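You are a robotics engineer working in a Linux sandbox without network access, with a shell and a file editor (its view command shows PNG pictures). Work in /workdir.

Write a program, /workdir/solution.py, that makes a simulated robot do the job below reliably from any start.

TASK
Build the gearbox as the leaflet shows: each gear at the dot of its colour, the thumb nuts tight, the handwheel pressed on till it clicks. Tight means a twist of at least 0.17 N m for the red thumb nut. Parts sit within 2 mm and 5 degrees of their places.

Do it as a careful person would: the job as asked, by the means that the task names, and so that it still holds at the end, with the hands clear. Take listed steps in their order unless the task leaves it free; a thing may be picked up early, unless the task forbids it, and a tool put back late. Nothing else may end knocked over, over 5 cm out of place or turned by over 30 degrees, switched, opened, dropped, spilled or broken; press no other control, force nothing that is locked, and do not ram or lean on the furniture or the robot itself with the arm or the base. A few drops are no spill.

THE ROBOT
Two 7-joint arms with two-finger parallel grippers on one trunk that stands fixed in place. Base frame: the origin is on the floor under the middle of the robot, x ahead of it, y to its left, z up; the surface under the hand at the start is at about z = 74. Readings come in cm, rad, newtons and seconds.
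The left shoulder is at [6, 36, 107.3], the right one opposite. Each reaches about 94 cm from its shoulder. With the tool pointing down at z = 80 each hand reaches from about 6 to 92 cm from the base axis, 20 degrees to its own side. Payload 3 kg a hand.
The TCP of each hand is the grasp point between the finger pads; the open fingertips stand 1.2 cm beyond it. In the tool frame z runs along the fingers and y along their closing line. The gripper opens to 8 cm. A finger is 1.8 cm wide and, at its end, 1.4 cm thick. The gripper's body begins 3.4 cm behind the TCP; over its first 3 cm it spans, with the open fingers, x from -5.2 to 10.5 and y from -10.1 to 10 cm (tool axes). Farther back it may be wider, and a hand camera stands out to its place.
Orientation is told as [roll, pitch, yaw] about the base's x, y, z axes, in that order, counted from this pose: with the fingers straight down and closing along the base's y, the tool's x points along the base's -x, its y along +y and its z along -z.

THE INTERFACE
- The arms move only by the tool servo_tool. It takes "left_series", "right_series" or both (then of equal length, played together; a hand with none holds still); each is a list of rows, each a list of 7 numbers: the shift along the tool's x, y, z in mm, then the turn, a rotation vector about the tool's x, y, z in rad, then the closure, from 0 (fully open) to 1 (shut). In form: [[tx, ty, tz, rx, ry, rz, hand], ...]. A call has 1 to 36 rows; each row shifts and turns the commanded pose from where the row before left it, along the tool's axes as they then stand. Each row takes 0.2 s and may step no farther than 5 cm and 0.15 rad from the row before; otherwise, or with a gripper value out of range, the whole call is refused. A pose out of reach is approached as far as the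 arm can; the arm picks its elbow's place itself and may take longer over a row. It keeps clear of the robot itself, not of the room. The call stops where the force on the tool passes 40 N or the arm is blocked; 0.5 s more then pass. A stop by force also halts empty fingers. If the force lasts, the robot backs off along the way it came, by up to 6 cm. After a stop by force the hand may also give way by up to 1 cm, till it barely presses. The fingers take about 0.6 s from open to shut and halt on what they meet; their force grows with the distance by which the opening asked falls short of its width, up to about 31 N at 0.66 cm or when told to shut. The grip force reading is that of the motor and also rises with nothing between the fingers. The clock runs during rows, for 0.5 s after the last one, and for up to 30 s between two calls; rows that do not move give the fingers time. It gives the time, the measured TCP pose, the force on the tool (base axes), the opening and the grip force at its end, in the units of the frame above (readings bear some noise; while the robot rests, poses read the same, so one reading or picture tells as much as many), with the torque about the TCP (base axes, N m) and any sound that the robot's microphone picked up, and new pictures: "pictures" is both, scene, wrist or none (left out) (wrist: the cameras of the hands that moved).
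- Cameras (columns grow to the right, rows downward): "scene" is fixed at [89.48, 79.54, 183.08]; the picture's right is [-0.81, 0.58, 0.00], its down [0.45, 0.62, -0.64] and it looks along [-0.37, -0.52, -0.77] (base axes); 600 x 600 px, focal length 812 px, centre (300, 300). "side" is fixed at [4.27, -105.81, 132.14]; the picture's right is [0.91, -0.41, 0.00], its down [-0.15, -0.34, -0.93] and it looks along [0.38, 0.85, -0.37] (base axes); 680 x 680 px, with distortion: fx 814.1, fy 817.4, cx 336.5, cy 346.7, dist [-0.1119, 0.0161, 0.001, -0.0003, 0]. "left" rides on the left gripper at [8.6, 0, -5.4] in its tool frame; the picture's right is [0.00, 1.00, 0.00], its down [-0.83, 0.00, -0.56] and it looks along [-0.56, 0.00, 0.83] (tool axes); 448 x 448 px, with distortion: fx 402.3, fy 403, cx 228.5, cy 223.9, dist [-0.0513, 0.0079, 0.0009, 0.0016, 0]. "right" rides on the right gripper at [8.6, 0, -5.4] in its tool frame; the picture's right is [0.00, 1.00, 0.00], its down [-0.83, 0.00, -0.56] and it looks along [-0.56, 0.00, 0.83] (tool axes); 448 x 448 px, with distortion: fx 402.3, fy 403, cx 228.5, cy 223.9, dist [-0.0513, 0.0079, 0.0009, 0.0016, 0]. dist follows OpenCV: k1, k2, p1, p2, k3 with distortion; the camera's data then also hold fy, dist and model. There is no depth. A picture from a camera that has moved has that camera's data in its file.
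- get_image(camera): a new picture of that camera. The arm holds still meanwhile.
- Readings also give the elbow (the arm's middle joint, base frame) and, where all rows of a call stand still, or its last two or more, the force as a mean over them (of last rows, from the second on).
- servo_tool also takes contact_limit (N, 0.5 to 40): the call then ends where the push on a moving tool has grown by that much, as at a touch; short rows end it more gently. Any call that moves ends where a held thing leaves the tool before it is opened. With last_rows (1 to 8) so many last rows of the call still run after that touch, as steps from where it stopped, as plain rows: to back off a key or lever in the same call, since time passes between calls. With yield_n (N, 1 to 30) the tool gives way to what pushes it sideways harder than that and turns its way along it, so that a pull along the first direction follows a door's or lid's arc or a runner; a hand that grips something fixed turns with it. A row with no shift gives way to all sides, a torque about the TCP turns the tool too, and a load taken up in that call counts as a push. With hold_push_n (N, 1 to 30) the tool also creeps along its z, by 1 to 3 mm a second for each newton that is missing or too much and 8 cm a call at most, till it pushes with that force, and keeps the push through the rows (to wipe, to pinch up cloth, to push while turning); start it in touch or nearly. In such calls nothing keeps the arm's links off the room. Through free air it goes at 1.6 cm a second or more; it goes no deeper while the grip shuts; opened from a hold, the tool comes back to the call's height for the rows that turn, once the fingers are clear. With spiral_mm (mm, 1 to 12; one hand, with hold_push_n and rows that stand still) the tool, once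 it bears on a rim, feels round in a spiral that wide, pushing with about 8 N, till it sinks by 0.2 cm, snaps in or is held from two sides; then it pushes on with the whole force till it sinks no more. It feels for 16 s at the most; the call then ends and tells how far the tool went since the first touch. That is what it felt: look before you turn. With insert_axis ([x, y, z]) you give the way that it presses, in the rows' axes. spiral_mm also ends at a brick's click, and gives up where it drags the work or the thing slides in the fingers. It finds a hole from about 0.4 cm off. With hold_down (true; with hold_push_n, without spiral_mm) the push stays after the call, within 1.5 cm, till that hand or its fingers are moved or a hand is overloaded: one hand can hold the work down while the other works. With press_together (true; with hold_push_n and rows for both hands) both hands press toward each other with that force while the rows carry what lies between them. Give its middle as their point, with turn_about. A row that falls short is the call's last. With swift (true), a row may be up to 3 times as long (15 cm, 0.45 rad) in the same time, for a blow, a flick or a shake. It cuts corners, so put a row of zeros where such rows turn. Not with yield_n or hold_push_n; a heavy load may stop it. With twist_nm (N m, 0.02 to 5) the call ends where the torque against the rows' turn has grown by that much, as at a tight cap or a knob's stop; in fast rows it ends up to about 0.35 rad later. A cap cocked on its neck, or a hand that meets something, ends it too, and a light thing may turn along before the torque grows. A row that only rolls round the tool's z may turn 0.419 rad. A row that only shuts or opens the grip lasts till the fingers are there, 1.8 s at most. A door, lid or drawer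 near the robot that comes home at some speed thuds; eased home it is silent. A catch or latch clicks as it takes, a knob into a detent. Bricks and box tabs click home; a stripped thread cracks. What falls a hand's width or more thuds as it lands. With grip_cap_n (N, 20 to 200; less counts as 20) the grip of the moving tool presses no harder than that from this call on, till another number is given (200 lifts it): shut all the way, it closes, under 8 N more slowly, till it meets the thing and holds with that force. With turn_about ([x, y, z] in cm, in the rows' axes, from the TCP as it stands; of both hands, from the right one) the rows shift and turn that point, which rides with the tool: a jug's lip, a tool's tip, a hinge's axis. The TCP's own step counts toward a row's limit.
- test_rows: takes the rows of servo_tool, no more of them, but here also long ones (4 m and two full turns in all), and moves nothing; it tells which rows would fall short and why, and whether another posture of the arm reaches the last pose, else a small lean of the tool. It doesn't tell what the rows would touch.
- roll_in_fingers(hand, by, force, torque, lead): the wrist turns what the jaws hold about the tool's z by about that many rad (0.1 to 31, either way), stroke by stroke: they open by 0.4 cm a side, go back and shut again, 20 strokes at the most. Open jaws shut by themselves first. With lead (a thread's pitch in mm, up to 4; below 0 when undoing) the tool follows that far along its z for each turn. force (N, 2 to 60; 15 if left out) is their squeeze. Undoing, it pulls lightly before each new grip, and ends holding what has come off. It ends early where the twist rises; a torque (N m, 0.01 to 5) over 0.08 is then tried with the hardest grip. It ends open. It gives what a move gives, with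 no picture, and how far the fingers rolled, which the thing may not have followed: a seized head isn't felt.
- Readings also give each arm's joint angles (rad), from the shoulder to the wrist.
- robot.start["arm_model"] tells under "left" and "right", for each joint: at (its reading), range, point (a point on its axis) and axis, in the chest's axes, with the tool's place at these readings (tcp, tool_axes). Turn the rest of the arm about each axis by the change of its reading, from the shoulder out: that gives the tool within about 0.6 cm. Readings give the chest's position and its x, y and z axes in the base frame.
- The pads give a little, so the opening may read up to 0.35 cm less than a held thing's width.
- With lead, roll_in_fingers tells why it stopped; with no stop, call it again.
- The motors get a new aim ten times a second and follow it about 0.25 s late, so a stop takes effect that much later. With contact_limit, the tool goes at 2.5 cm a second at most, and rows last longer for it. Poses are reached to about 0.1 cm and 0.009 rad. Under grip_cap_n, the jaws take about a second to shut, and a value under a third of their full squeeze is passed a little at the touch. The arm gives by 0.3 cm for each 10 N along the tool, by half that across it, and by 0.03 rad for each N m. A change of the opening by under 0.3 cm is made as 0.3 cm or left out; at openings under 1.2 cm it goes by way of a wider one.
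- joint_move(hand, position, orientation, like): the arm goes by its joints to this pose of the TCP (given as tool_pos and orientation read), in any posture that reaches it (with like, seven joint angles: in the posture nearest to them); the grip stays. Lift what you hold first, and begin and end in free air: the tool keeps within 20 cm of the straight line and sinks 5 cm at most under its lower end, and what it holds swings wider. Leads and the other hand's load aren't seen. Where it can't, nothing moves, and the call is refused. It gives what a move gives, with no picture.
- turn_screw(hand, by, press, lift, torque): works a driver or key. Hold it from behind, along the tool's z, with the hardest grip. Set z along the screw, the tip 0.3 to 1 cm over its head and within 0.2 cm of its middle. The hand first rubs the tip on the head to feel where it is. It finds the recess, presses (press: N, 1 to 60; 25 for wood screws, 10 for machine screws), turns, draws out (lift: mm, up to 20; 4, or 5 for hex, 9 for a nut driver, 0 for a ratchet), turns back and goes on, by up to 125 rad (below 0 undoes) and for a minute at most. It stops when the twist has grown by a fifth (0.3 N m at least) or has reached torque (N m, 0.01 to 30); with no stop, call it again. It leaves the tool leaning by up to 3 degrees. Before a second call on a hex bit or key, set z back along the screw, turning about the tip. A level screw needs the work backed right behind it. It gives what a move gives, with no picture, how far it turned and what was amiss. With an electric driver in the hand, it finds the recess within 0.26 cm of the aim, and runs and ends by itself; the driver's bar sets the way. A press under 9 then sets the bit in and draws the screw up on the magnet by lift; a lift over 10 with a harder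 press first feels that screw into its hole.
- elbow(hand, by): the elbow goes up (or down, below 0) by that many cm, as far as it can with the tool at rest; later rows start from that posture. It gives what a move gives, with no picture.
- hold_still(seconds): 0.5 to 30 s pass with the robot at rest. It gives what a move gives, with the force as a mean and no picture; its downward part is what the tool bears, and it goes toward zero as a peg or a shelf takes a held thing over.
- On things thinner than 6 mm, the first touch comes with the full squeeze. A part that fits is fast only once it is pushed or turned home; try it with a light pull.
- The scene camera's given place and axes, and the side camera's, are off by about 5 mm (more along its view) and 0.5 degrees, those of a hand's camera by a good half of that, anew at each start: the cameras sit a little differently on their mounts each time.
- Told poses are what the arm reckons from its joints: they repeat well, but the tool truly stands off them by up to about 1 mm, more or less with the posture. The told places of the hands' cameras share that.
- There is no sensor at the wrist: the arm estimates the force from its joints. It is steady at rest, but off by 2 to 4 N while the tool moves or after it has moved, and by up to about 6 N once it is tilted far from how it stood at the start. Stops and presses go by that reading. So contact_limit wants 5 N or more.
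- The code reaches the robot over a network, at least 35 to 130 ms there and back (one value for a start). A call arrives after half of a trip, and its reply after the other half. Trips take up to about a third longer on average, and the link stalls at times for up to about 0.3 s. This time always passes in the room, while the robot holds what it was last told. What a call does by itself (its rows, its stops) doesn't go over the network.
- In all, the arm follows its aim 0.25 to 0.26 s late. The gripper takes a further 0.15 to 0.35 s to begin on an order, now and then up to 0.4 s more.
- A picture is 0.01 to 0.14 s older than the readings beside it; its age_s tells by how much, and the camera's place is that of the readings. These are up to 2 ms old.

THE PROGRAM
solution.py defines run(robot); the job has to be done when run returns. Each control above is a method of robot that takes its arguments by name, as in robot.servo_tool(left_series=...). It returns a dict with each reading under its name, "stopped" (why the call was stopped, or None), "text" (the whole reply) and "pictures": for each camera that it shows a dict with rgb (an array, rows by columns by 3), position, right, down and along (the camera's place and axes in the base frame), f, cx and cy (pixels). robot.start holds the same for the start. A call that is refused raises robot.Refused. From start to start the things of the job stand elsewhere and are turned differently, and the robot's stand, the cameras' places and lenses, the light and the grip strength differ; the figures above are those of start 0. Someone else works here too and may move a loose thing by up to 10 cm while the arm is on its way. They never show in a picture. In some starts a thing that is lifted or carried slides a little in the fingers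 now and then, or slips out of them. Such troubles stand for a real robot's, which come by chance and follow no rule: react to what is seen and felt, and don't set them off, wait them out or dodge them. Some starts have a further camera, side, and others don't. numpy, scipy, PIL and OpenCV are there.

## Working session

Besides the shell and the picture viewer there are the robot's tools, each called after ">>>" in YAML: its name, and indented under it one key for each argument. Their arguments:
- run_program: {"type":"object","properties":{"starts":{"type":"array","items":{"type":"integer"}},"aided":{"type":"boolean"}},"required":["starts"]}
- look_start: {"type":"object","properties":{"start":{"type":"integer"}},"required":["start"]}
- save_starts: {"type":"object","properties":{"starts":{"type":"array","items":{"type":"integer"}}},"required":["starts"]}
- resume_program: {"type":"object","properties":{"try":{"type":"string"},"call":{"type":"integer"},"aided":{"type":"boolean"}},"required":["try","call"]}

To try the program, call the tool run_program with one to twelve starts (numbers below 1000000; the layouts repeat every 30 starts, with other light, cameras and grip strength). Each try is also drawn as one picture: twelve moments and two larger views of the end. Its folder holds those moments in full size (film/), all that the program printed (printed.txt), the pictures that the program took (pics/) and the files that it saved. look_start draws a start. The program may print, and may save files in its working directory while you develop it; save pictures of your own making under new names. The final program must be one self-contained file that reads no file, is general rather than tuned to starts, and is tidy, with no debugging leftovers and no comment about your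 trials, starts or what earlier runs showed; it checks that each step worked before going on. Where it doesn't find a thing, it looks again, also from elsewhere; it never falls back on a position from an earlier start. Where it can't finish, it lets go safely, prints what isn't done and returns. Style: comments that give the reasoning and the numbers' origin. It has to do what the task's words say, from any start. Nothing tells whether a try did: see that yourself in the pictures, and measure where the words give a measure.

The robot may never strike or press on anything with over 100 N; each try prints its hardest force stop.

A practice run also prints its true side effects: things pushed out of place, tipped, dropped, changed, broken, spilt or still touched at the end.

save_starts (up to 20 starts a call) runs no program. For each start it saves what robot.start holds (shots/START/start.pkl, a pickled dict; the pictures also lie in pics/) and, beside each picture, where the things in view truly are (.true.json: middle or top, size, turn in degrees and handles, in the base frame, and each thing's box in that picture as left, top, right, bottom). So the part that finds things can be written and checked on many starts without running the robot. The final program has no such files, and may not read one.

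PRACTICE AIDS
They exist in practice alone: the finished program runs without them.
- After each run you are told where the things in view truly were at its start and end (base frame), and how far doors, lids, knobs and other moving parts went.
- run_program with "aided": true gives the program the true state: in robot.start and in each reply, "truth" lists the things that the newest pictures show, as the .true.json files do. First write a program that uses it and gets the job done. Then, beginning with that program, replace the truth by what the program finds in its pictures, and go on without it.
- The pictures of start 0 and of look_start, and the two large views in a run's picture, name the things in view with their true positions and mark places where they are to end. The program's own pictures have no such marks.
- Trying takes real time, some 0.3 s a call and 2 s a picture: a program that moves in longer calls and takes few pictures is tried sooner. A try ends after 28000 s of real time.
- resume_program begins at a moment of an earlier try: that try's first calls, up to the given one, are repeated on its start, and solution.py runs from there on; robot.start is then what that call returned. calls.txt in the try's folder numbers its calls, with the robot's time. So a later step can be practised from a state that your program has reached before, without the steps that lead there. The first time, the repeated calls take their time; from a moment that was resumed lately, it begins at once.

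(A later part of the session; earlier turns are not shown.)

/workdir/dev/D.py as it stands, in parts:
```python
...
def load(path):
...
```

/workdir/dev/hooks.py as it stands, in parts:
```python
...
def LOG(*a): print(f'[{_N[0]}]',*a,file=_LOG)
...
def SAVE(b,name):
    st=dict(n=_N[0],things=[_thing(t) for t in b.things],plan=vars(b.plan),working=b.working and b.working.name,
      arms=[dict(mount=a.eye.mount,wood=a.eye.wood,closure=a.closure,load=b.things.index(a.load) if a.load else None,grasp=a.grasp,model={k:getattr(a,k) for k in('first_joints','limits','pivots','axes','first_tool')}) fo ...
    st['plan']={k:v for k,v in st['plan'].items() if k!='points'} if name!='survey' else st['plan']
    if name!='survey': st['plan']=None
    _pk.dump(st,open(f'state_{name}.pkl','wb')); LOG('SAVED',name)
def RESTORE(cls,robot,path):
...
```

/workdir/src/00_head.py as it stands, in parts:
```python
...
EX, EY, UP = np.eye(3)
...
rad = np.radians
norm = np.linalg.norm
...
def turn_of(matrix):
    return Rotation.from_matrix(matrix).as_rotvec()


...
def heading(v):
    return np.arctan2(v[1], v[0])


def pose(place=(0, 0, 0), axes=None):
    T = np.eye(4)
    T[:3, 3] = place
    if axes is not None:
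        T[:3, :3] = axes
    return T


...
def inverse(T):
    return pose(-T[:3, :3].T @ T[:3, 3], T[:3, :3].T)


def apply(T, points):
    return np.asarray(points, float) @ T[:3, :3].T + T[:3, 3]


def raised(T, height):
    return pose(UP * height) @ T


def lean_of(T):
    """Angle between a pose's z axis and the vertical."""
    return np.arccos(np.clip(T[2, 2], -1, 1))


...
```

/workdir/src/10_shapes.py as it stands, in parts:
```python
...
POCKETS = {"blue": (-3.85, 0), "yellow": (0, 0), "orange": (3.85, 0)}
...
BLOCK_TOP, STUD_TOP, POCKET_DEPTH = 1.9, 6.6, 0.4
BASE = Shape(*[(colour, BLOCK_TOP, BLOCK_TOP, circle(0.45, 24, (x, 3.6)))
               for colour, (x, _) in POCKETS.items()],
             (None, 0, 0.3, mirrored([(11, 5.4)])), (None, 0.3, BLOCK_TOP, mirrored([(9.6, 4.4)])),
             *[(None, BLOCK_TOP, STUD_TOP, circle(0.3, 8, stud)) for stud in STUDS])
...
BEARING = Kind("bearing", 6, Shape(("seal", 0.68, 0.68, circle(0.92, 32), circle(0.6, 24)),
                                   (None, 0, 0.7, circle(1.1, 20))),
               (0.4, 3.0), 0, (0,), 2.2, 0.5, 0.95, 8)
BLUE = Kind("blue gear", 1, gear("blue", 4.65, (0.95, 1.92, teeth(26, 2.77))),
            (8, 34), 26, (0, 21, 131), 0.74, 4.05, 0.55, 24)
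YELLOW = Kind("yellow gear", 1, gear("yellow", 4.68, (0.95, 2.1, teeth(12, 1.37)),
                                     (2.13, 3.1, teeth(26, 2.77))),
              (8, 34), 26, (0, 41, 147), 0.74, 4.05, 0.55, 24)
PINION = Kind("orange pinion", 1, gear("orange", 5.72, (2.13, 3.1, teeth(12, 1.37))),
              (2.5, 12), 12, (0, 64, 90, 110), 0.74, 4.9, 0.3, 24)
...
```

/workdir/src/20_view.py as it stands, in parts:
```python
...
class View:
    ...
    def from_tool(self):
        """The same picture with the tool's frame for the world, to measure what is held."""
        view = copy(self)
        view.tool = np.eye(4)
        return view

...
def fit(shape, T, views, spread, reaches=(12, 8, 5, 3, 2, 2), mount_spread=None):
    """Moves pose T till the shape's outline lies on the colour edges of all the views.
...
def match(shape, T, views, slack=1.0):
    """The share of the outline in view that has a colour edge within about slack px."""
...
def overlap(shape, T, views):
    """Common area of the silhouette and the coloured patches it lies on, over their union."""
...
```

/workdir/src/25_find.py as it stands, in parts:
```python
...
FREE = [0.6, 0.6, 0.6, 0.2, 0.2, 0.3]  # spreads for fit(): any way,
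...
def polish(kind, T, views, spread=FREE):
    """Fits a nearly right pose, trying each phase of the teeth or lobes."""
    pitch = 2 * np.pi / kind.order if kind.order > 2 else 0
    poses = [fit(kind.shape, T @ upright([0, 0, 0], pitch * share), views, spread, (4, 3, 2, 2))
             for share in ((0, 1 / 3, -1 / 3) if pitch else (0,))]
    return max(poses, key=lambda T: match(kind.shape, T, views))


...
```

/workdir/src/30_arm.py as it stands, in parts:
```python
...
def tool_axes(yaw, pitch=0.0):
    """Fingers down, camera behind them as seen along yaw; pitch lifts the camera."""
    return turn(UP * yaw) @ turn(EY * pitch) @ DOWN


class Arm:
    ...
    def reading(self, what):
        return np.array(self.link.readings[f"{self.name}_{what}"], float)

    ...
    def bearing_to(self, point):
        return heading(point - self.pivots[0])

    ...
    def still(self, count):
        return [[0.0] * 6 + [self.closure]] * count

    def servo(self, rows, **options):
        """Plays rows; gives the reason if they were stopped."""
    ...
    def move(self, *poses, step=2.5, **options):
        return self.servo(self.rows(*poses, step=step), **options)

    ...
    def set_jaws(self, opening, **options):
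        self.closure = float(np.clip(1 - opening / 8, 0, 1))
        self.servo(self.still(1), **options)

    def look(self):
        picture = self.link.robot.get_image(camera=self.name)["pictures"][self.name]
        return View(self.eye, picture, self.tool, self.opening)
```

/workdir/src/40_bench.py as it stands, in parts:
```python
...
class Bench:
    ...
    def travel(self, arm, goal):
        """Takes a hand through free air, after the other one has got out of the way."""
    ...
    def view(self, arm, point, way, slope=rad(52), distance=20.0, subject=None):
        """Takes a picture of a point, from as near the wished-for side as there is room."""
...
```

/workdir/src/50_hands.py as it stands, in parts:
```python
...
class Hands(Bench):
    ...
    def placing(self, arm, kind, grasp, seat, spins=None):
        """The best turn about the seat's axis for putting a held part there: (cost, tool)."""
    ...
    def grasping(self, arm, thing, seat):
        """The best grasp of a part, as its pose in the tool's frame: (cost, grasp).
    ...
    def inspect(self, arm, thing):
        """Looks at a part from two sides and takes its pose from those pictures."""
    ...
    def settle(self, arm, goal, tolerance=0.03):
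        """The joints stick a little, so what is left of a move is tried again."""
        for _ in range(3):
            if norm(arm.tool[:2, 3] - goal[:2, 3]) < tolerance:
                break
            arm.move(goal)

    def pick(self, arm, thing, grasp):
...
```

```bash
cd /workdir && cat src/50_hands.py dev/x1.py dev/hooks.py dev/build.py dev/D.py
```

```text
# ---------------------------------------------------------------- taking and carrying

JAW_ROOM = 1.0  # the jaws open this much wider than the part
HOVER = 5.0  # the last look is taken from this far before a grasp or a seat
PITCHES = (0, 6, 12, 20, 30, 40, 48, 56, 66, 80, 95, 110, 122, 132, 142)


def tilt_of(tool):
    """Angle between the fingers and straight down."""
    return np.pi - lean_of(tool)


class Hands(Bench):
    def strain(self, arm, tool, opening, cloud):
        """The cost of working at a tool pose: little room, or the camera turned far round."""
        fingers, body = clearance(tool, opening, cloud)
        if fingers < 0.04 or body < 0.4:
            return np.inf
        round_about = wrap(heading(-tool[:3, 0]) - arm.bearing_to(tool[:3, 3]) + arm.side * 0.4)
        return 6 * (0.7 - min(fingers, 0.7)) + (2 - min(body, 2)) + 0.3 * abs(round_about)

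    @staticmethod
    def reaches(arm, tool, rise=HOVER):
        return all(arm.solve(T) is not None for T in (tool, raised(tool, rise)))

    def placing(self, arm, kind, grasp, seat, spins=None):
        """The best turn about the seat's axis for putting a held part there: (cost, tool)."""
        if spins is None:
            spins = (0, np.pi) if kind is PLATE else rad(np.arange(0, 360, 10))
        lying = heading(grasp[:3, :3].T @ EY) - np.pi / 2 if kind is not PLATE else 0
        tools = [seat @ upright([0, 0, 0], spin + lying) @ inverse(grasp) for spin in spins]
        if tilt_of(tools[0]) > rad(kind.slant):
            return np.inf, None
        cloud = self.cloud(seat[:3, 3])
        cloud = cloud[(norm((cloud - seat[:3, 3])[:, :2], axis=1) > 0.7)]  # less what it goes on
        costs = [self.strain(arm, raised(T, 0.3), kind.width + JAW_ROOM, cloud) for T in tools]
        for index in np.argsort(costs):
            if np.isfinite(costs[index]) and self.reaches(arm, tools[index], HOVER + 2):
                return costs[index], tools[index]
        return np.inf, None

    def grasping(self, arm, thing, seat):
        """The best grasp of a part, as its pose in the tool's frame: (cost, grasp).

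        Best is along the part's axis. A grasp with which the part can't be fitted costs
        more, as the part must then be set down and taken anew.
        """
        kind, cloud = thing.kind, self.cloud(thing.middle)
        spins = (0, np.pi) if kind is PLATE else rad(np.arange(0, 360, 7.5))
        shifts = (0, 2, -2, 3.8, -3.8) if kind is PLATE else (0,)
        lobe = {NUT: np.pi / 4, WHEEL: np.pi / 5}.get(kind)
        best = (np.inf, None)
        for pitch in sorted({sign * p for p in PITCHES for sign in (1, -1)}, key=abs):
            price = abs(pitch) / 5
            if price > best[0]:
                break
            options = []
            for spin, shift, less in product(spins, shifts, (0, -0.25) if pitch else (0,)):
                grip = backed(pose([shift, 0, kind.hold], tool_axes(spin, rad(pitch))),
                              min(kind.depth - less, 0.95))
                tool = thing.pose @ grip
                if tilt_of(tool) < rad(56) and abs(tool[2, 1]) < 0.42:
                    cost = self.strain(arm, tool, kind.width + JAW_ROOM, cloud) + abs(shift) / 3
                    if lobe:  # the pads should meet two lobes each, or the part turns
                        cost += abs(wrap(spin + np.pi / 2 - lobe / 2, lobe)) * 2
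                    options.append((price + cost + 3 * abs(tool[2, 1]), tool))
            for cost, tool in sorted(options, key=lambda option: option[0]):
                if cost < best[0] and self.reaches(arm, tool) and all(
                        min(clearance(backed(tool, d), kind.width + JAW_ROOM, cloud)) > 0.04
                        for d in (1, 2.5, HOVER)):
                    grasp = inverse(tool) @ thing.pose
                    cost += min(self.placing(arm, kind, grasp, seat)[0], 12)
                    best = min(best, (cost, grasp), key=lambda option: option[0])
                    break
        return best

    def inspect(self, arm, thing):
        """Looks at a part from two sides and takes its pose from those pictures."""
        way = arm.bearing_to(thing.middle) - arm.side * rad(15)
        distance = 17 + 1.1 * thing.shape.radius
        views = [self.view(arm, thing.middle, way + rad(aside), rad(50), distance, thing)
                 for aside in (-38, 38)]
        thing.pose, score = recognise(thing.kind, thing.middle, views)
        if score < LIKELY:
            raise Trouble(f"the {thing.kind.name} is not where it was seen")
        return views

    def settle(self, arm, goal, tolerance=0.03):
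        """The joints stick a little, so what is left of a move is tried again."""
        for _ in range(3):
            if norm(arm.tool[:2, 3] - goal[:2, 3]) < tolerance:
                break
            arm.move(goal)

    def pick(self, arm, thing, grasp):
        kind = thing.kind
        arm.set_jaws(kind.width + JAW_ROOM + 1)
        self.travel(arm, backed(thing.pose @ inverse(grasp), HOVER))
        view = arm.look()
        thing.pose = fit(kind.shape, thing.pose, [view], [0.2, 0.2, 0.01, 0, 0, 0.02], (4, 3, 2, 2))
        if likeness(kind, thing.pose, [view]) < LIKELY - 0.1:
            raise Trouble(f"the {kind.name} has moved")
        tool = thing.pose @ inverse(grasp)
        arm.closure = 1 - (kind.width + JAW_ROOM) / 8
        arm.move(backed(tool, 2.5))
        arm.move(tool, contact_limit=9)
        if norm(arm.tool[:3, 3] - tool[:3, 3]) > 0.25:
            arm.move(backed(tool, HOVER))
            raise Trouble(f"the hand met something on its way to the {kind.name}")
        arm.load, arm.grasp = thing, inverse(arm.tool) @ thing.pose
        arm.set_jaws(0)
        arm.move(raised(arm.tool, HOVER), step=1.0)
def deg(T): return np.degrees(turn_of(T[:3,:3]))
def inhand(arm,view,tag):
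    k=arm.load.kind; v=view.from_tool(); g0=arm.grasp
    for name,sp in (('tight',[.2,.2,.01,0,0,.1]),('free',[.3,.3,.3,.1,.1,.2])):
        g=fit(k.shape,g0,[v],sp,(8,5,3,2,2)); h=[0,0,k.hold]
        LOG('INHAND',tag,name,'was',apply(g0,h),'now',apply(g,h),'turn',deg(g@inverse(g0)),'like %.2f %.2f'%(overlap(k.shape,g,[v]),match(k.shape,g,[v])))
        if name=='tight': out=g
    return out
def run(robot):
    b=Hands(robot); b.survey(); LIST(b); SAVE(b,'survey'); arm=b.arms[0]
    for n,(c,xy) in enumerate(POCKETS.items()):
        seat=lambda: b.base.pose@pose([*xy,BLOCK_TOP-POCKET_DEPTH])
        th=min([t for t in b.things if t.kind is BEARING and not t.fitted],key=lambda t:norm(t.middle-seat()[:3,3]))
        b.inspect(arm,th); LOG('PART',th.middle); cost,g=b.grasping(arm,th,seat()); LOG('cost',cost)
        b.pick(arm,th,g); LOG('PART',th.middle); inhand(arm,arm.look(),'lift')
        cost,tool=b.placing(arm,BEARING,arm.grasp,seat()); rel=inverse(seat())@tool@arm.grasp
        b.travel(arm,raised(tool,6)); v=arm.look(); arm.grasp=inhand(arm,v,'hover')
        old=b.base.pose; b.base.pose=fit(BASE,old,[v],[.15,.15,0,0,0,.002],(4,3,2,2)); LOG('BASE moved',b.base.pose[:3,3]-old[:3,3],match(BASE,b.base.pose,[v]))
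        tool=seat()@rel@inverse(arm.grasp); LOG('GOAL',tool[:3,3])
        arm.move(raised(tool,0.8)); b.settle(arm,raised(tool,0.8)); SAVE(b,f'above{n}')
        arm.move(raised(tool,-0.3),contact_limit=8); LOG('OFF',arm.tool[:3,3]-tool[:3,3]); arm.look()
        arm.set_jaws(3.2); arm.load=None; th.pose=seat(); th.fitted=True; arm.move(raised(arm.tool,6)); V=[arm.look()]
        V.append(b.view(arm,th.middle,arm.bearing_to(th.middle)+1,rad(45),18))
        P=fit(BEARING.shape,th.pose,V,FREE,(8,5,3,2,2)); LOG('RESULT',(inverse(seat())@P)[:3,3],np.degrees(lean_of(P)),match(BEARING.shape,P,V))
    SAVE(b,'bearings')
# ---- development hooks
import pickle as _pk, time as _tm, os as _os, traceback as _tb, sys as _sys
np.set_printoptions(precision=3,suppress=True,linewidth=200)
_N=[0]; _LOG=open('log.txt','w',buffering=1); _VIEWS=open('views.pkl','wb')
def LOG(*a): print(f'[{_N[0]}]',*a,file=_LOG)
_call=Link.call
def _logged(self,control,**a):
    try: r=_call(self,control,**a)
    except Exception as e: LOG('  REFUSED',control,e); raise
    _N[0]+=1; h=a.get('hand') or ('left' if 'left_series' in a else 'right')
    extra=' | '.join(l for l in r['text'].split('\n') if not l.startswith(('left_','right_','chest','time_s')) and 'joints allow' not in l and l.strip())
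    opt={k:v for k,v in a.items() if 'series' not in k and k not in('hand','position','orientation','like')}
    LOG('   ',control[:5],h[0],len(a.get(h+'_series',[])),opt or '','t',r['time_s'],'p',r[h+'_tool_pos'],r[h+'_orientation'],'F',r[h+'_wrist_force'],'T',r[h+'_ft_torque'],'w',r[h+'_grip_width'],r[h+'_grasp_force'],extra[:400])
    return r
Link.call=_logged
_look=Arm.look
def _looked(self):
    v=_look(self); _N[0]+=1; v.n=_N[0]; f=_sys._getframe(1); tag=f.f_code.co_name+'<'+f.f_back.f_code.co_name
    LOG('    look',self.name,tag)
    _pk.dump(dict(n=_N[0],tag=tag,hand=self.name,rgb=v.rgb,focal=v.focal,centre=v.centre,lens=v.lens,tool=v.tool,opening=v.opening,mount=self.eye.mount,wood=self.eye.wood,load=self.load and self.load.kind.name,grasp=self.grasp),_VIEWS); _VIEWS.flush()
    return v
Arm.look=_looked
def _thing(t): return dict(kind=KINDS.index(t.kind) if t.kind else None,shape=None if t.kind else ([BASE,LEAFLET]+RACKS).index(t.shape),**{k:v for k,v in vars(t).items() if k not in('kind','shape')})
def SAVE(b,name):
    st=dict(n=_N[0],things=[_thing(t) for t in b.things],plan=vars(b.plan),working=b.working and b.working.name,
      arms=[dict(mount=a.eye.mount,wood=a.eye.wood,closure=a.closure,load=b.things.index(a.load) if a.load else None,grasp=a.grasp,model={k:getattr(a,k) for k in('first_joints','limits','pivots','axes','first_tool')}) for a in b.arms])
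    st['plan']={k:v for k,v in st['plan'].items() if k!='points'} if name!='survey' else st['plan']
    if name!='survey': st['plan']=None
    _pk.dump(st,open(f'state_{name}.pkl','wb')); LOG('SAVED',name)
def RESTORE(cls,robot,path):
    st=_pk.load(open(path,'rb')); b=cls.__new__(cls); b.link=Link(robot); b.things=[]; _N[0]=st['n']
    for d in st['things']:
        k=KINDS[d['kind']] if d['kind'] is not None else None
        t=Thing(k.shape if k else ([BASE,LEAFLET]+RACKS)[d['shape']],d['pose'],k); vars(t).update({a:v for a,v in d.items() if a not in('kind','shape')}); b.things.append(t)
    b.base=b.things[0]; b.leaflet=b.things[1]; b.plan=Plan.__new__(Plan)
    vars(b.plan).update(st['plan'] or _pk.load(open(_os.path.dirname(path)+'/state_survey.pkl','rb'))['plan']); b.arms=[]
    if st['plan'] or True: _os.path.exists('state_survey.pkl') or _os.symlink(_os.path.realpath(_os.path.dirname(path)+'/state_survey.pkl'),'state_survey.pkl')
    for name,d in zip(('left','right'),st['arms']):
        a=Arm.__new__(Arm); a.link,a.name,a.side=b.link,name,1 if name=='left' else -1; vars(a).update(d['model']); a.eye=Eye.__new__(Eye); a.eye.mount,a.eye.wood=d['mount'],d['wood']
        a.closure,a.grasp,a.load=d['closure'],d['grasp'],None if d['load'] is None else b.things[d['load']]; b.arms.append(a)
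    b.working=next((a for a in b.arms if a.name==st['working']),None)
    return b
def LIST(b):
    for t in b.things: LOG('THING',t.kind.name if t.kind else 'fixed',t.middle,'lean %.0f yaw %.0f'%(np.degrees(lean_of(t.pose)),np.degrees(heading(t.pose[:,0]))))
# python dev/build.py [experiment file]  -> solution.py ; without argument: the final program
import sys,glob
s=''.join(open(f).read() for f in sorted(glob.glob('/workdir/src/*.py')))
if len(sys.argv)>1: s+='\n'+open('/workdir/dev/hooks.py').read()+'\n'+''.join(open(f).read() for f in sys.argv[1:])
open('/workdir/solution.py','w').write(s)
# dataset helpers: exec this
import sys,pickle,glob,time,json; sys.path.insert(0,'dev')
for _f in sorted(glob.glob('src/*.py')): exec(compile(open(_f).read(),_f,'exec'))
from mont import mont
np.set_printoptions(precision=3,suppress=True,linewidth=170)
NOM=pose([8.6,0,-5.4],np.array([[0,1,0],[-0.8274,0,-0.5616],[-0.5616,0,0.8274]]).T)
def load(path):
    L=pickle.load(open(path+'/log.pkl','rb')); eyes={}; V=[]; T=None
    for v in L:
        if v['tag']=='truth': T=v['T']; continue
        tool=pose(v['p'],v['R'])
        if v['hand'] not in eyes: eyes[v['hand']]=Eye(v['pic'],tool); eyes[v['hand']].mount=NOM.copy()
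        w=View(eyes[v['hand']],v['pic'],tool,v['w']); w.tag=v['tag']; w.hand=v['hand']; V.append(w)
    for h,e in eyes.items():
        c=np.concatenate([chroma_of(w.rgb)[:330:4,::4].reshape(-1,2) for w in V if w.hand==h])
        c=c[norm(c-WOOD,axis=1)<0.2]; e.wood=np.median(c,0)
    return V,eyes,T
def overlay(view,items,crop=None,sc=3,pad=14):
    P=[view.outline(s,T,c)[0] for s,T in items for c in s.prisms]; P=np.concatenate(P)
    if crop is None and len(P): crop=np.r_[np.maximum(P.min(0)-pad,0),np.minimum(P.max(0)+pad,448)].astype(int)
    if crop is None: crop=(0,0,448,448)
    x0,y0,x1,y1=crop; im=view.rgb[y0:y1,x0:x1,::-1]
    if sc>10: sc=sc/max(im.shape[:2])
    im=cv2.resize(im,None,fx=sc,fy=sc,interpolation=cv2.INTER_CUBIC)
    for p in P: cv2.circle(im,tuple(np.round(((p-[x0,y0]+0.5)*sc-0.5)*16).astype(int)),12,(255,0,255),-1,cv2.LINE_AA,4)
    return im
def plane(view,T,ra,rb,s=80,grid=0.5,gain=1.2):
    A,B=np.meshgrid(np.arange(ra[0],ra[1],1/s),np.arange(rb[1],rb[0],-1/s))
    uv=view.project(apply(T,np.stack([A,B,0*A],-1))).astype(np.float32)
    im=cv2.remap(view.rgb[:,:,::-1],uv[...,0],uv[...,1],cv2.INTER_CUBIC); im=np.clip(im*gain,0,255).astype(np.uint8)
    if grid:
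        for x in np.arange(np.ceil(ra[0]/grid)*grid,ra[1],grid):
            for y in np.arange(np.ceil(rb[0]/grid)*grid,rb[1],grid):
                u,v=int(round((x-ra[0])*s)),int(round((rb[1]-y)*s)); whole=abs(x-round(x))+abs(y-round(y))<1e-6
                cv2.drawMarker(im,(u,v),(255,255,0) if whole else (0,0,0),cv2.MARKER_CROSS,7 if whole else 3)
                if whole and abs(x-np.ceil(ra[0]))<1e-6: cv2.putText(im,'%g'%y,(2,v-3),0,0.4,(255,255,255))
                if whole and abs(y-np.ceil(rb[0]))<1e-6: cv2.putText(im,'%g'%x,(u+2,im.shape[0]-4),0,0.4,(255,255,255))
    return im
def side(view,c,ra,rb,**k):
    d=unit((np.array(c)-view.camera[:3,3])*[1,1,0]); a=np.cross(d,UP); return plane(view,pose(c,np.c_[a,UP,np.cross(a,UP)]),ra,rb,**k)
def resid(shape,T,views,reach=2):
    out=[]
    for v,c in product(views,shape.prisms):
        p,n,_=v.outline(shape,T,c)
        if len(p)>=4:
            o,f=v.edges(c,p,n,reach); out.append(o[f])
    o=np.concatenate(out); return np.round([np.median(o),1.48*np.median(abs(o-np.median(o)))],2)
DOTS=Shape(*[(c,1.9,1.9,circle(0.45,24,(x,3.6))) for c,x in (('blue',-3.85),('yellow',0),('orange',3.85))])
def calib(V,eyes,T0):
    out={}
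    for h in eyes:
        W=[v for v in V if v.hand==h and v.tag=='cal']
        if W: out[h]=fit(DOTS,T0,W,[1,1,1,0,0,0.1],reaches=(16,12,8,5,3,2,2),mount_spread=[.3,.3,.3,.01,.01,.01])
    return out
def tune(make,par,jobs,spread,step=0.04,rounds=3,slack=0.7):
    """jobs: list of [T,views]"""
    def score(par,refit=False):
        s=make(**par); tot=0
        for j in jobs:
            T=fit(s,j[0],j[1],spread,reaches=(3,2,2) if refit else (2,))
            if refit: j[0]=T
            tot+=match(s,T,j[1],slack)
        return tot/len(jobs)
    for r in range(rounds):
        best=score(par,True)
        for k in par:
            for sg in (1,-1):
                moved=False
                while True:
                    p=dict(par); p[k]=round(p[k]+sg*step,3); s=score(p)
                    if s>best+1e-4: best,par,moved=s,p,True
                    else: break
                if moved: break
        step/=2; print(round(best,3),par)
    return par
def load0(path):
    V,e,_=load(path); M=pickle.load(open('v/mount0.pkl','rb'))
    for h in e: e[h].mount=M[h]
    return V
def load7(s):
    V,e,T=load(f'runs/007_start{s}'); b=[t for t in T if t['name']=='gearbox base'][0]
    best=None
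    for flip in (0,180):
        T0=upright(b['centre'][:2]+[74],rad(b['yaw']+flip)); m=match(DOTS,T0,[v for v in V if v.tag=='cal'][:3],5)
        if best is None or m>best[0]: best=m,T0
    return V,e,T,calib(V,e,best[1])
def truth(T,name): return [t for t in T if t['name']==name]
```

View /workdir/start0/pics/000_scene.png

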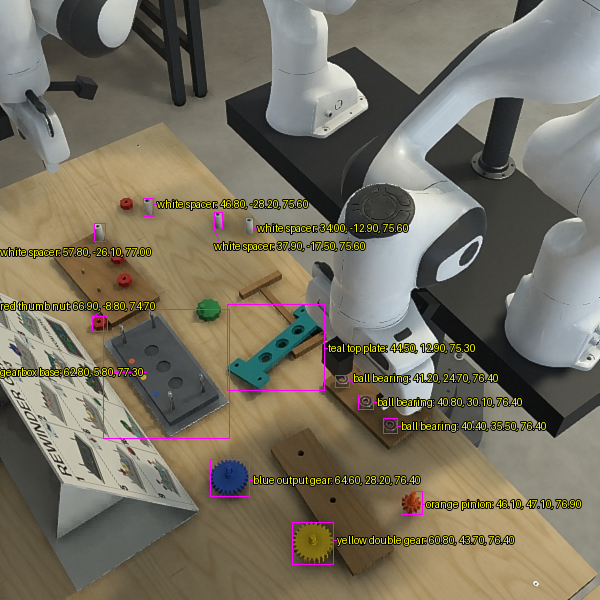

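```bash
cd /workdir && ls v | head -80; ls runs; grep -n "THING" runs/009_start0/log.txt; cat dev/mont.py; tail -12 runs/009_start0/log.txt | cut -c1-260
```

```text
a.png
b.png
c.png
cal005_left.npy
cal005_right.npy
mount0.pkl
scene_0.png
scene_1.png
scene_2.png
scene_3.png
scene_4.png
scene_5.png
scene_6.png
scene_7.png
003_start0
004_start0
005_start0
006_start0
007_start11
007_start12
007_start16
007_start17
007_start2
007_start20
007_start22
007_start23
007_start26
007_start27
007_start3
007_start6
008_start0
008_start2
009_start0
74:[73] THING fixed [62.711  5.815 77.226] lean 0 yaw -90
75:[73] THING fixed [70.878  8.186 74.3  ] lean 60 yaw 2
76:[73] THING fixed [ 62.443 -16.737  74.7  ] lean 0 yaw 94
77:[73] THING fixed [38.032 29.718 75.15 ] lean 0 yaw 94
78:[73] THING fixed [56.077 42.49  74.7  ] lean 0 yaw 86
79:[73] THING fixed [39.725  7.409 74.7  ] lean 0 yaw 91
80:[73] THING bearing [35.336 29.677 76.307] lean 0 yaw -7
81:[73] THING bearing [35.748 24.3   76.316] lean 0 yaw -2
82:[73] THING bearing [34.95  35.064 76.372] lean 0 yaw -7
83:[73] THING bearing [40.331 35.489 76.391] lean 0 yaw -5
84:[73] THING bearing [40.721 30.101 76.319] lean 0 yaw 4
85:[73] THING bearing [41.136 24.715 76.333] lean 0 yaw -4
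86:[73] THING blue gear [64.537 28.204 76.282] lean 0 yaw -2
87:[73] THING yellow gear [60.811 43.648 76.269] lean 0 yaw 3
88:[73] THING orange pinion [46.112 47.105 76.787] lean 0 yaw -4
89:[73] THING spacer [ 57.799 -26.164  76.97 ] lean 0 yaw -1
90:[73] THING spacer [ 33.966 -12.967  75.527] lean 0 yaw -2
91:[73] THING spacer [ 37.891 -17.556  75.53 ] lean 0 yaw 0
92:[73] THING spacer [ 46.789 -28.23   75.538] lean 0 yaw -8
93:[73] THING top plate [44.569 12.912 75.061] lean 15 yaw 11
94:[73] THING thumb nut [ 57.765 -19.257  76.113] lean 0 yaw -9
95:[73] THING thumb nut [ 49.51  -32.041  74.876] lean 0 yaw -6
96:[73] THING thumb nut [ 59.314 -13.756  76.029] lean 0 yaw 8
97:[73] THING thumb nut [66.954 -8.836 74.654] lean 6 yaw -2
98:[73] THING handwheel [50.325 -0.849 75.408] lean 0 yaw -173
import sys,cv2,numpy as np
def mont(ims,out,cols=2,sc=1.0,labels=None):
    ims=[cv2.resize(i,None,fx=sc,fy=sc,interpolation=cv2.INTER_CUBIC if sc>1 else cv2.INTER_AREA) for i in ims]
    H=max(i.shape[0] for i in ims);W=max(i.shape[1] for i in ims)
    rows=(len(ims)+cols-1)//cols
    M=np.zeros((rows*H,cols*W,3),np.uint8)
    for k,i in enumerate(ims):
        if labels: cv2.putText(i,str(labels[k]),(4,16),0,0.5,(0,255,255),1)
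        M[k//cols*H:k//cols*H+i.shape[0],k%cols*W:k%cols*W+i.shape[1]]=i
    cv2.imwrite(out,M)
if __name__=='__main__':
    out,cols,sc,rot=sys.argv[1],int(sys.argv[2]),float(sys.argv[3]),int(sys.argv[4])
    ims=[cv2.imread(f) for f in sys.argv[5:]]
    if rot: ims=[i[::-1,::-1].copy() for i in ims]
    mont(ims,out,cols,sc,[f.split('/')[-1][:-4] for f in sys.argv[5:]])
[145]     servo l 1 {'contact_limit': 8} t 189.3 p [62.75, 1.98, 77.08] [-0.002, 0.002, -1.56] F [0.6, -0.5, 0.7] T [0.09, 0.08, 0.19] w 2.04 31.1 stopped in row 1 (left hand): the force on the tool changed by as much as was asked; the commanded pose now lies 
[145] OFF [ 0.022 -0.041  0.171]
[146]     look left run<<module>
[147]     servo l 1  t 190.6 p [62.74, 1.98, 77.08] [-0.002, 0.002, -1.56] F [0.3, -0.1, 0.8] T [0.13, 0.06, 0.11] w 3.23 0.0 
[148]     servo l 3  t 191.9 p [62.74, 2.05, 83.04] [-0.005, 0.005, -1.56] F [1.3, -1.5, -0.4] T [0.23, 0.15, 0.11] w 3.23 0.0 
[149]     look left run<<module>
[150]     servo l 3  t 193.2 p [62.73, 2.0, 89.05] [-0.005, 0.005, -1.56] F [0.6, -1.1, 0.0] T [0.18, 0.1, -0.04] w 3.23 0.0 
[151]     joint l 0  t 197.1 p [60.13, 0.45, 88.95] [0.0, -0.19, 0.462] F [1.4, 0.0, -0.1] T [0.12, 0.14, 0.0] w 3.23 0.1 
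[152]     servo l 2  t 198.1 p [60.14, 0.47, 84.58] [0.002, -0.179, 0.461] F [0.8, -0.5, 0.7] T [0.18, 0.08, 0.21] w 3.23 0.0 
[153]     look left view<run
[153] RESULT [-0.007 -0.006  0.149] 1.1285516278326815 0.919865094168104
[153] SAVED bearings
```

```bash
cd /workdir && cat > dev/x2.py <<'EOF'
def run(robot):
    b=RESTORE(Hands,robot,'/workdir/runs/009_start0/state_bearings.pkl'); arm=b.arms[0]
    arm.set_jaws(0.0)
    spots=[(1.9,-2.9)]+list(POCKETS.values())
    for n,xy in enumerate(spots):
        top=apply(b.base.pose,[*xy,BLOCK_TOP])
        tool=pose(top+UP*1.2,tool_axes(heading(b.base.pose[:,0])))
        b.travel(arm,raised(tool,7)) if n==0 else arm.move(raised(tool,2))
        arm.move(raised(tool,1.0)); b.settle(arm,raised(tool,1.0))
        arm.move(raised(tool,-0.2),contact_limit=8); LOG('TOUCH',n,arm.tool[2,3]-tool[2,3])
        for f in (5,12,28,5):
            arm.servo(arm.still(8),hold_push_n=f); LOG('PUSH',n,f,arm.tool[2,3]-tool[2,3],arm.reading('wrist_force'))
        arm.move(raised(tool,2))
    arm.move(raised(arm.tool,6)); arm.set_jaws(3.2)
    for th in [t for t in b.things if t.fitted]:
        V=[b.view(arm,th.middle,arm.bearing_to(th.middle)+a,rad(45),18) for a in (-0.7,0.7)]
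        P=fit(BEARING.shape,th.pose,V,FREE,(8,5,3,2,2)); LOG('RESULT',(inverse(th.pose)@P)[:3,3],np.degrees(lean_of(P)),match(BEARING.shape,P,V))
    SAVE(b,'pressed')
EOF
python dev/build.py dev/x2.py
```

```text
(no output)
```

>>> resume_program:
  try: "009_start0"
  call: 153

```text
start 0: the program ran to its end; ended at 280 s after 53 calls; force stops 0; side effects: none; picture: runs/010_start0/film.png
truly, at the start (base frame, cm): gearbox base middle [62.8, 5.8, 77.3], turned 90.0 degrees; orange pinion middle [46.1, 47.1, 76.9], turned -65.0 degrees; yellow double gear middle [60.8, 43.7, 76.4], turned 93.0 degrees; blue output gear middle [64.6, 28.2, 76.4], turned 32.0 degrees; ball bearing middle [40.4, 35.5, 76.4], turned -86.0 degrees; ball bearing middle [40.8, 30.1, 76.4], turned -86.0 degrees; ball bearing middle [41.2, 24.7, 76.4], turned -86.0 degrees; ball bearing middle [35.0, 35.1, 76.4], turned -86.0 degrees; ball bearing middle [35.4, 29.7, 76.4], turned -86.0 degrees; ball bearing middle [35.8, 24.3, 76.4], turned -86.0 degrees; white spacer middle [46.8, -28.2, 75.6], turned 173.0 degrees; white spacer middle [34.0, -12.9, 75.6], turned 138.0 degrees; white spacer middle [37.9, -17.5, 75.6], turned 160.0 degrees; white spacer middle [57.8, -26.1, 77.0], turned -140.0 degrees; teal top plate middle [44.5, 12.9, 75.3], turned -169.0 degrees; red thumb nut middle [66.9, -8.8, 74.7], turned 89.0 degrees
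truly, at the end (base frame, cm): gearbox base middle [62.8, 5.8, 77.3], turned 90.0 degrees; orange pinion middle [46.1, 47.1, 76.9], turned -65.0 degrees; yellow double gear middle [60.8, 43.7, 76.4], turned 93.0 degrees; blue output gear middle [64.6, 28.2, 76.4], turned 32.0 degrees; ball bearing middle [40.4, 35.5, 76.4], turned -85.0 degrees; ball bearing middle [62.8, 2.0, 75.8], turned -134.0 degrees; ball bearing middle [62.8, 9.7, 75.8], turned -129.0 degrees; ball bearing middle [35.0, 35.1, 76.4], turned -85.0 degrees; ball bearing middle [35.4, 29.7, 76.4], turned -85.0 degrees; ball bearing middle [62.8, 5.8, 75.8], turned -85.0 degrees; white spacer middle [46.8, -28.2, 75.6], turned 173.0 degrees; white spacer middle [34.0, -12.9, 75.6], turned 138.0 degrees; white spacer middle [37.9, -17.5, 75.6], turned 160.0 degrees; white spacer middle [57.8, -26.1, 77.0], turned -140.0 degrees; teal top plate middle [44.5, 12.9, 75.3], turned -169.0 degrees; red thumb nut middle [66.9, -8.8, 74.7], turned 89.0 degrees
```

```bash
cd /workdir && grep -E "TOUCH|PUSH|RESULT|SAVED" runs/010_start0/log.txt; grep -E "hold_push" runs/010_start0/log.txt | cut -c1-420 | sed -n 5,8p
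```

```text
[157] TOUCH 0 0.013656257838817965
[158] PUSH 0 5 0.013656257838817965 [-0.5  0.   4.2]
[159] PUSH 0 12 0.013656257838817965 [-3.9  2.4 12.7]
[160] PUSH 0 28 0.013656257838817965 [-10.8   6.8  29.5]
[161] PUSH 0 5 0.013656257838817965 [-0.5  0.3  4.3]
[168] TOUCH 1 0.5036562578388128
[169] PUSH 1 5 0.3636562578388123 [-1.8  0.   4.2]
[170] PUSH 1 12 0.35365625783880716 [-2.7  0.2 11.8]
[171] PUSH 1 28 0.323656257838806 [-9.9  3.7 28.8]
[172] PUSH 1 5 0.323656257838806 [ 0.7 -1.7  3.6]
[177] TOUCH 2 0.3636562578388123
[178] PUSH 2 5 0.33365625783881114 [-1.8  1.3  4.8]
[179] PUSH 2 12 0.34365625783881626 [-3.   1.7 11.8]
[180] PUSH 2 28 0.34365625783881626 [-9.6  5.7 28.2]
[181] PUSH 2 5 0.34365625783881626 [-0.1  0.1  5.8]
[187] TOUCH 3 0.5036562578388128
[188] PUSH 3 5 0.4836562578388168 [-0.7  0.2  5. ]
[189] PUSH 3 12 0.4836562578388168 [-1.4  0.6 11.9]
[190] PUSH 3 28 0.323656257838806 [-8.2  4.7 28.8]
[191] PUSH 3 5 0.323656257838806 [ 1.  -1.2  6.3]
[198] RESULT [ 0.048  0.026 -0.013] 0.16920040817369578 0.9557104126378106
[202] RESULT [ 0.047 -0.029 -0.012] 0.31173825197234023 0.8723051673183787
[206] RESULT [ 0.021  0.024 -0.021] 0.1171013112626255 0.9470201078481876
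[206] SAVED pressed
[169]     servo l 8 {'hold_push_n': 5} t 222.5 p [62.75, 9.68, 77.39] [0.0, 0.0, -1.562] F [-1.8, 0.0, 4.2] T [0.2, 0.14, 0.15] w 0.0 21.3 
[170]     servo l 8 {'hold_push_n': 12} t 224.7 p [62.79, 9.66, 77.38] [0.002, 0.0, -1.562] F [-2.7, 0.2, 11.8] T [0.22, 0.17, 0.16] w 0.0 21.4 
[171]     servo l 8 {'hold_push_n': 28} t 226.9 p [62.8, 9.66, 77.35] [0.0, 0.0, -1.562] F [-9.9, 3.7, 28.8] T [0.25, 0.28, 0.09] w 0.0 21.9 
[172]     servo l 8 {'hold_push_n': 5} t 229.0 p [62.8, 9.66, 77.35] [0.002, 0.0, -1.562] F [0.7, -1.7, 3.6] T [0.16, 0.02, 0.12] w 0.0 21.8 
```

```bash
cd /workdir
cat > dev/x3.py <<'EOF'
def deg(T): return np.degrees(turn_of(T[:3,:3]))
def inhand(arm,view,tag,use='free'):
    k=arm.load.kind; v=view.from_tool(); g0=arm.grasp
    for name,sp in (('tight',[.2,.2,.01,0,0,.1]),('free',[.2,.1,.1,.03,.1,.2])):
        g=polish(k,fit(k.shape,g0,[v],sp,(8,5,3)),[v],sp); h=[0,0,k.hold]
        LOG('INHAND',tag,name,'was',apply(g0,h),'now',apply(g,h),'foot',g[:3,3],'turn',deg(g@inverse(g0)),'like %.2f %.2f'%(overlap(k.shape,g,[v]),match(k.shape,g,[v])))
        if name==use: out=g
    return out
def run(robot):
    b=RESTORE(Hands,robot,'/workdir/runs/010_start0/state_pressed.pkl'); arm=b.arms[0]
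    prev=None
    for kind in (BLUE,YELLOW,PINION):
        xy=POCKETS[kind.colour]; seat=b.base.pose@pose([*xy,BLOCK_TOP-POCKET_DEPTH+0.1])
        th=next(t for t in b.things if t.kind is kind)
        b.inspect(arm,th); LOG('PART',th.middle); cost,g=b.grasping(arm,th,seat); LOG('cost',cost)
        b.pick(arm,th,g); LOG('PART',th.middle); inhand(arm,arm.look(),'lift')
        cost,tool=b.placing(arm,kind,arm.grasp,seat); rel=inverse(seat)@tool@arm.grasp
        b.travel(arm,raised(tool,7)); v=arm.look(); arm.grasp=inhand(arm,v,'hover')
        br=min([t for t in b.things if t.kind is BEARING],key=lambda t:norm(t.middle-seat[:3,3]))
        P=fit(BEARING.shape,br.pose,[v],[.15,.15,0,0,0,0],(4,3,2,2)); LOG('BEARING off',P[:3,3]-br.pose[:3,3],match(BEARING.shape,P,[v]))
        B=fit(BASE,b.base.pose,[v],[.15,.15,0,0,0,.002],(4,3,2,2)); LOG('BASE off',B[:3,3]-b.base.pose[:3,3],match(BASE,B,[v]))
        tool=seat@rel@inverse(arm.grasp); LOG('GOAL',tool[:3,3])
        arm.move(raised(tool,1.4)); b.settle(arm,raised(tool,1.4)); SAVE(b,f'above_{kind.colour}'); arm.look()
        if kind is not BLUE:
            side=b.base.pose[:3,0]*0.55
            arm.move(pose(side)@raised(tool,1.4)); arm.move(pose(side)@raised(tool,0.72)); arm.look()
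            arm.move(raised(tool,0.72),step=0.15); b.settle(arm,raised(tool,0.72)); arm.look()
        else:
            arm.move(raised(tool,0.8)); b.settle(arm,raised(tool,0.8))
        arm.move(raised(tool,-0.2),contact_limit=8); LOG('OFF',arm.tool[:3,3]-tool[:3,3]); inhand(arm,arm.look(),'touch')
        if arm.tool[2,3]-tool[2,3]>0.3:
            arm.servo(arm.still(3),hold_push_n=8,spiral_mm=3); LOG('OFF spiral',arm.tool[:3,3]-tool[:3,3]); inhand(arm,arm.look(),'spiral')
        arm.set_jaws(2.0); arm.load=None; th.pose=arm.tool@arm.grasp; th.fitted=True; arm.move(raised(arm.tool,6)); V=[arm.look()]
        V.append(b.view(arm,th.middle,arm.bearing_to(th.middle)+0.8,rad(45),20))
        th.pose=polish(kind,fit(kind.shape,th.pose,V,FREE,(8,5,3)),V); LOG('RESULT',(inverse(seat)@th.pose)[:3,3],np.degrees(lean_of(th.pose)),match(kind.shape,th.pose,V))
        SAVE(b,kind.colour)
EOF
python dev/build.py dev/x3.py
```

```text
(no output)
```

>>> resume_program:
  try: "010_start0"
  call: 206

```text
start 0: the program ran to its end; ended at 400 s after 94 calls; force stops 0; side effects: none; picture: runs/011_start0/film.png
truly, at the start (base frame, cm): gearbox base middle [62.8, 5.8, 77.3], turned 90.0 degrees; orange pinion middle [46.1, 47.1, 76.9], turned -65.0 degrees; yellow double gear middle [60.8, 43.7, 76.4], turned 93.0 degrees; blue output gear middle [64.6, 28.2, 76.4], turned 32.0 degrees; ball bearing middle [40.4, 35.5, 76.4], turned -86.0 degrees; ball bearing middle [40.8, 30.1, 76.4], turned -86.0 degrees; ball bearing middle [41.2, 24.7, 76.4], turned -86.0 degrees; ball bearing middle [35.0, 35.1, 76.4], turned -86.0 degrees; ball bearing middle [35.4, 29.7, 76.4], turned -86.0 degrees; ball bearing middle [35.8, 24.3, 76.4], turned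 -86.0 degrees; white spacer middle [46.8, -28.2, 75.6], turned 173.0 degrees; white spacer middle [34.0, -12.9, 75.6], turned 138.0 degrees; white spacer middle [37.9, -17.5, 75.6], turned 160.0 degrees; white spacer middle [57.8, -26.1, 77.0], turned -140.0 degrees; teal top plate middle [44.5, 12.9, 75.3], turned -169.0 degrees; red thumb nut middle [66.9, -8.8, 74.7], turned 89.0 degrees
truly, at the end (base frame, cm): gearbox base middle [62.8, 5.8, 77.3], turned 90.0 degrees; orange pinion middle [62.8, 2.0, 78.5], turned -109.0 degrees; yellow double gear middle [62.8, 5.8, 77.9], turned 57.0 degrees; blue output gear middle [62.8, 9.7, 77.9], turned 10.0 degrees; ball bearing middle [40.4, 35.5, 76.4], turned -85.0 degrees; ball bearing middle [62.8, 2.0, 75.8], turned -134.0 degrees; ball bearing middle [62.8, 9.7, 75.8], turned -129.0 degrees; ball bearing middle [35.0, 35.1, 76.4], turned -85.0 degrees; ball bearing middle [35.4, 29.7, 76.4], turned -85.0 degrees; ball bearing middle [62.8, 5.8, 75.8], turned -85.0 degrees; white spacer middle [46.8, -28.2, 75.6], turned 173.0 degrees; white spacer middle [34.0, -12.9, 75.6], turned 138.0 degrees; white spacer middle [37.9, -17.5, 75.6], turned 160.0 degrees; white spacer middle [57.8, -26.1, 77.0], turned -140.0 degrees; teal top plate middle [44.5, 12.9, 75.3], turned -169.0 degrees; red thumb nut middle [66.9, -8.8, 74.7], turned 89.0 degrees
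```

```bash
cd /workdir && grep -vE "^\[[0-9]+\]  " runs/011_start0/log.txt | cut -c1-220; grep -E "spiral_mm" runs/011_start0/log.txt | cut -c1-600
```

```text
[210] PART [64.506 28.176 76.204]
[210] cost 2.3155649512391894
[217] PART [64.514 28.169 76.202]
[218] INHAND lift tight was [ 0.068 -0.06   0.612] now [ 0.114 -0.005  0.626] foot [ 0.134 -0.005  4.676] turn [ 0.023 -0.     4.347] like 0.96 0.80
[218] INHAND lift free was [ 0.068 -0.06   0.612] now [0.071 0.039 0.646] foot [ 0.151 -0.03   4.695] turn [1.041 0.806 4.657] like 0.96 0.86
[222] INHAND hover tight was [ 0.068 -0.06   0.612] now [ 0.142 -0.007  0.616] foot [ 0.162 -0.007  4.666] turn [ 0.023 -0.     4.433] like 0.98 0.85
[222] INHAND hover free was [ 0.068 -0.06   0.612] now [0.152 0.033 0.616] foot [ 0.148 -0.032  4.666] turn [ 0.94  -0.393  4.745] like 0.98 0.88
[222] BEARING off [ 0.003 -0.     0.   ] 0.9905993889582659
[222] BASE off [-0.016 -0.026  0.   ] 0.32648366755652947
[222] GOAL [62.777  9.537 80.192]
[225] SAVED above_blue
[229] OFF [ 0.013 -0.007  0.008]
[230] INHAND touch tight was [0.152 0.033 0.616] now [0.217 0.048 0.583] foot [ 0.206 -0.017  4.633] turn [-0.009 -0.075 -0.251] like 0.95 0.72
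[230] INHAND touch free was [0.152 0.033 0.616] now [0.215 0.032 0.567] foot [ 0.227 -0.005  4.617] turn [-0.41   0.244 -0.314] like 0.95 0.73
[235] RESULT [-0.002  0.041 -0.041] 1.4495524933075343 0.6923209364321038
[235] SAVED blue
[239] PART [60.787 43.614 76.287]
[239] cost 2.421338594735002
[246] PART [60.774 43.652 76.275]
[247] INHAND lift tight was [-0.01   0.017  0.535] now [-0.017  0.005  0.582] foot [-0.01   0.026  4.632] turn [0.    0.    2.939] like 0.96 0.80
[247] INHAND lift free was [-0.01   0.017  0.535] now [-0.054  0.03   0.63 ] foot [-0.009 -0.028  4.679] turn [1.124 0.502 3.343] like 0.97 0.90
[251] INHAND hover tight was [-0.01   0.017  0.535] now [ 0.289 -0.075  0.562] foot [ 0.296 -0.054  4.612] turn [0.    0.    5.094] like 0.89 0.31
[251] INHAND hover free was [-0.01   0.017  0.535] now [-0.023  0.028  0.987] foot [ 0.058 -0.003  5.036] turn [0.768 1.036 3.667] like 0.97 0.86
[251] BEARING off [ 0.059 -0.044  0.   ] 0.8689114153734052
[251] BASE off [-0.006 -0.007  0.   ] 0.4822855937722902
[251] GOAL [62.67   5.833 80.562]
[252] SAVED above_yellow
[259] OFF [ 0.03  -0.033 -0.002]
[260] INHAND touch tight was [-0.023  0.028  0.987] now [-0.019  0.013  0.996] foot [ 0.063 -0.019  5.045] turn [-0.    -0.    -0.209] like 0.95 0.76
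[260] INHAND touch free was [-0.023  0.028  0.987] now [-0.051  0.001  1.012] foot [0.162 0.006 5.056] turn [-0.523  1.852 -0.386] like 0.96 0.81
[265] RESULT [ 0.007  0.055 -0.024] 0.44747604611764435 0.8595974445646141
[265] SAVED yellow
[269] PART [46.102 47.049 76.841]
[269] cost 1.208871174902691
[276] PART [46.073 47.068 76.839]
[277] INHAND lift tight was [-0.012  0.051  0.271] now [0.029 0.039 0.253] foot [0.039 0.015 5.152] turn [-0.     0.    -0.136] like 0.96 0.78
[277] INHAND lift free was [-0.012  0.051  0.271] now [0.236 0.041 0.129] foot [0.07  0.016 5.026] turn [ 0.011 -2.054 -0.298] like 0.97 0.91
[281] INHAND hover tight was [-0.012  0.051  0.271] now [0.007 0.029 0.266] foot [0.021 0.007 5.166] turn [-0.024  0.048  0.261] like 0.92 0.76
[281] INHAND hover free was [-0.012  0.051  0.271] now [0.13  0.013 0.192] foot [0.035 0.018 5.091] turn [-0.348 -1.222  0.283] like 0.92 0.80
[281] BEARING off [ 0.007 -0.042  0.   ] 0.53983722575
[281] BASE off [-0.003 -0.006  0.   ] 0.5055733582842243
[281] GOAL [62.819  1.86  80.616]
[282] SAVED above_orange
[292] OFF [-0.059  0.04   0.594]
[293] INHAND touch tight was [0.13  0.013 0.192] now [0.136 0.014 0.19 ] foot [0.041 0.017 5.089] turn [0.    0.    0.771] like 0.83 0.52
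[293] INHAND touch free was [0.13  0.013 0.192] now [0.187 0.066 0.205] foot [-0.016 -0.031  5.099] turn [ 1.182 -1.272  0.432] like 0.84 0.54
[294] OFF spiral [-0.069  0.16   0.114]
[295] INHAND spiral tight was [0.13  0.013 0.192] now [0.098 0.026 0.192] foot [0.004 0.012 5.091] turn [0.193 0.009 1.667] like 0.69 0.36
[295] INHAND spiral free was [0.13  0.013 0.192] now [0.167 0.051 0.226] foot [-0.126 -0.022  5.116] turn [ 0.847 -2.338  1.628] like 0.71 0.38
[300] RESULT [ 0.055  0.016 -0.086] 0.18063063086512438 0.7165050586867807
[300] SAVED orange
[294]     servo l 3 {'hold_push_n': 8, 'spiral_mm': 3} t 394.5 p [62.75, 2.02, 80.73] [-0.005, 0.016, -0.964] F [-3.2, -3.0, 8.2] T [0.04, 0.21, 0.18] w 0.69 31.2 the left tool went since the first touch: [-0.05, 0.15, 0.0]
```

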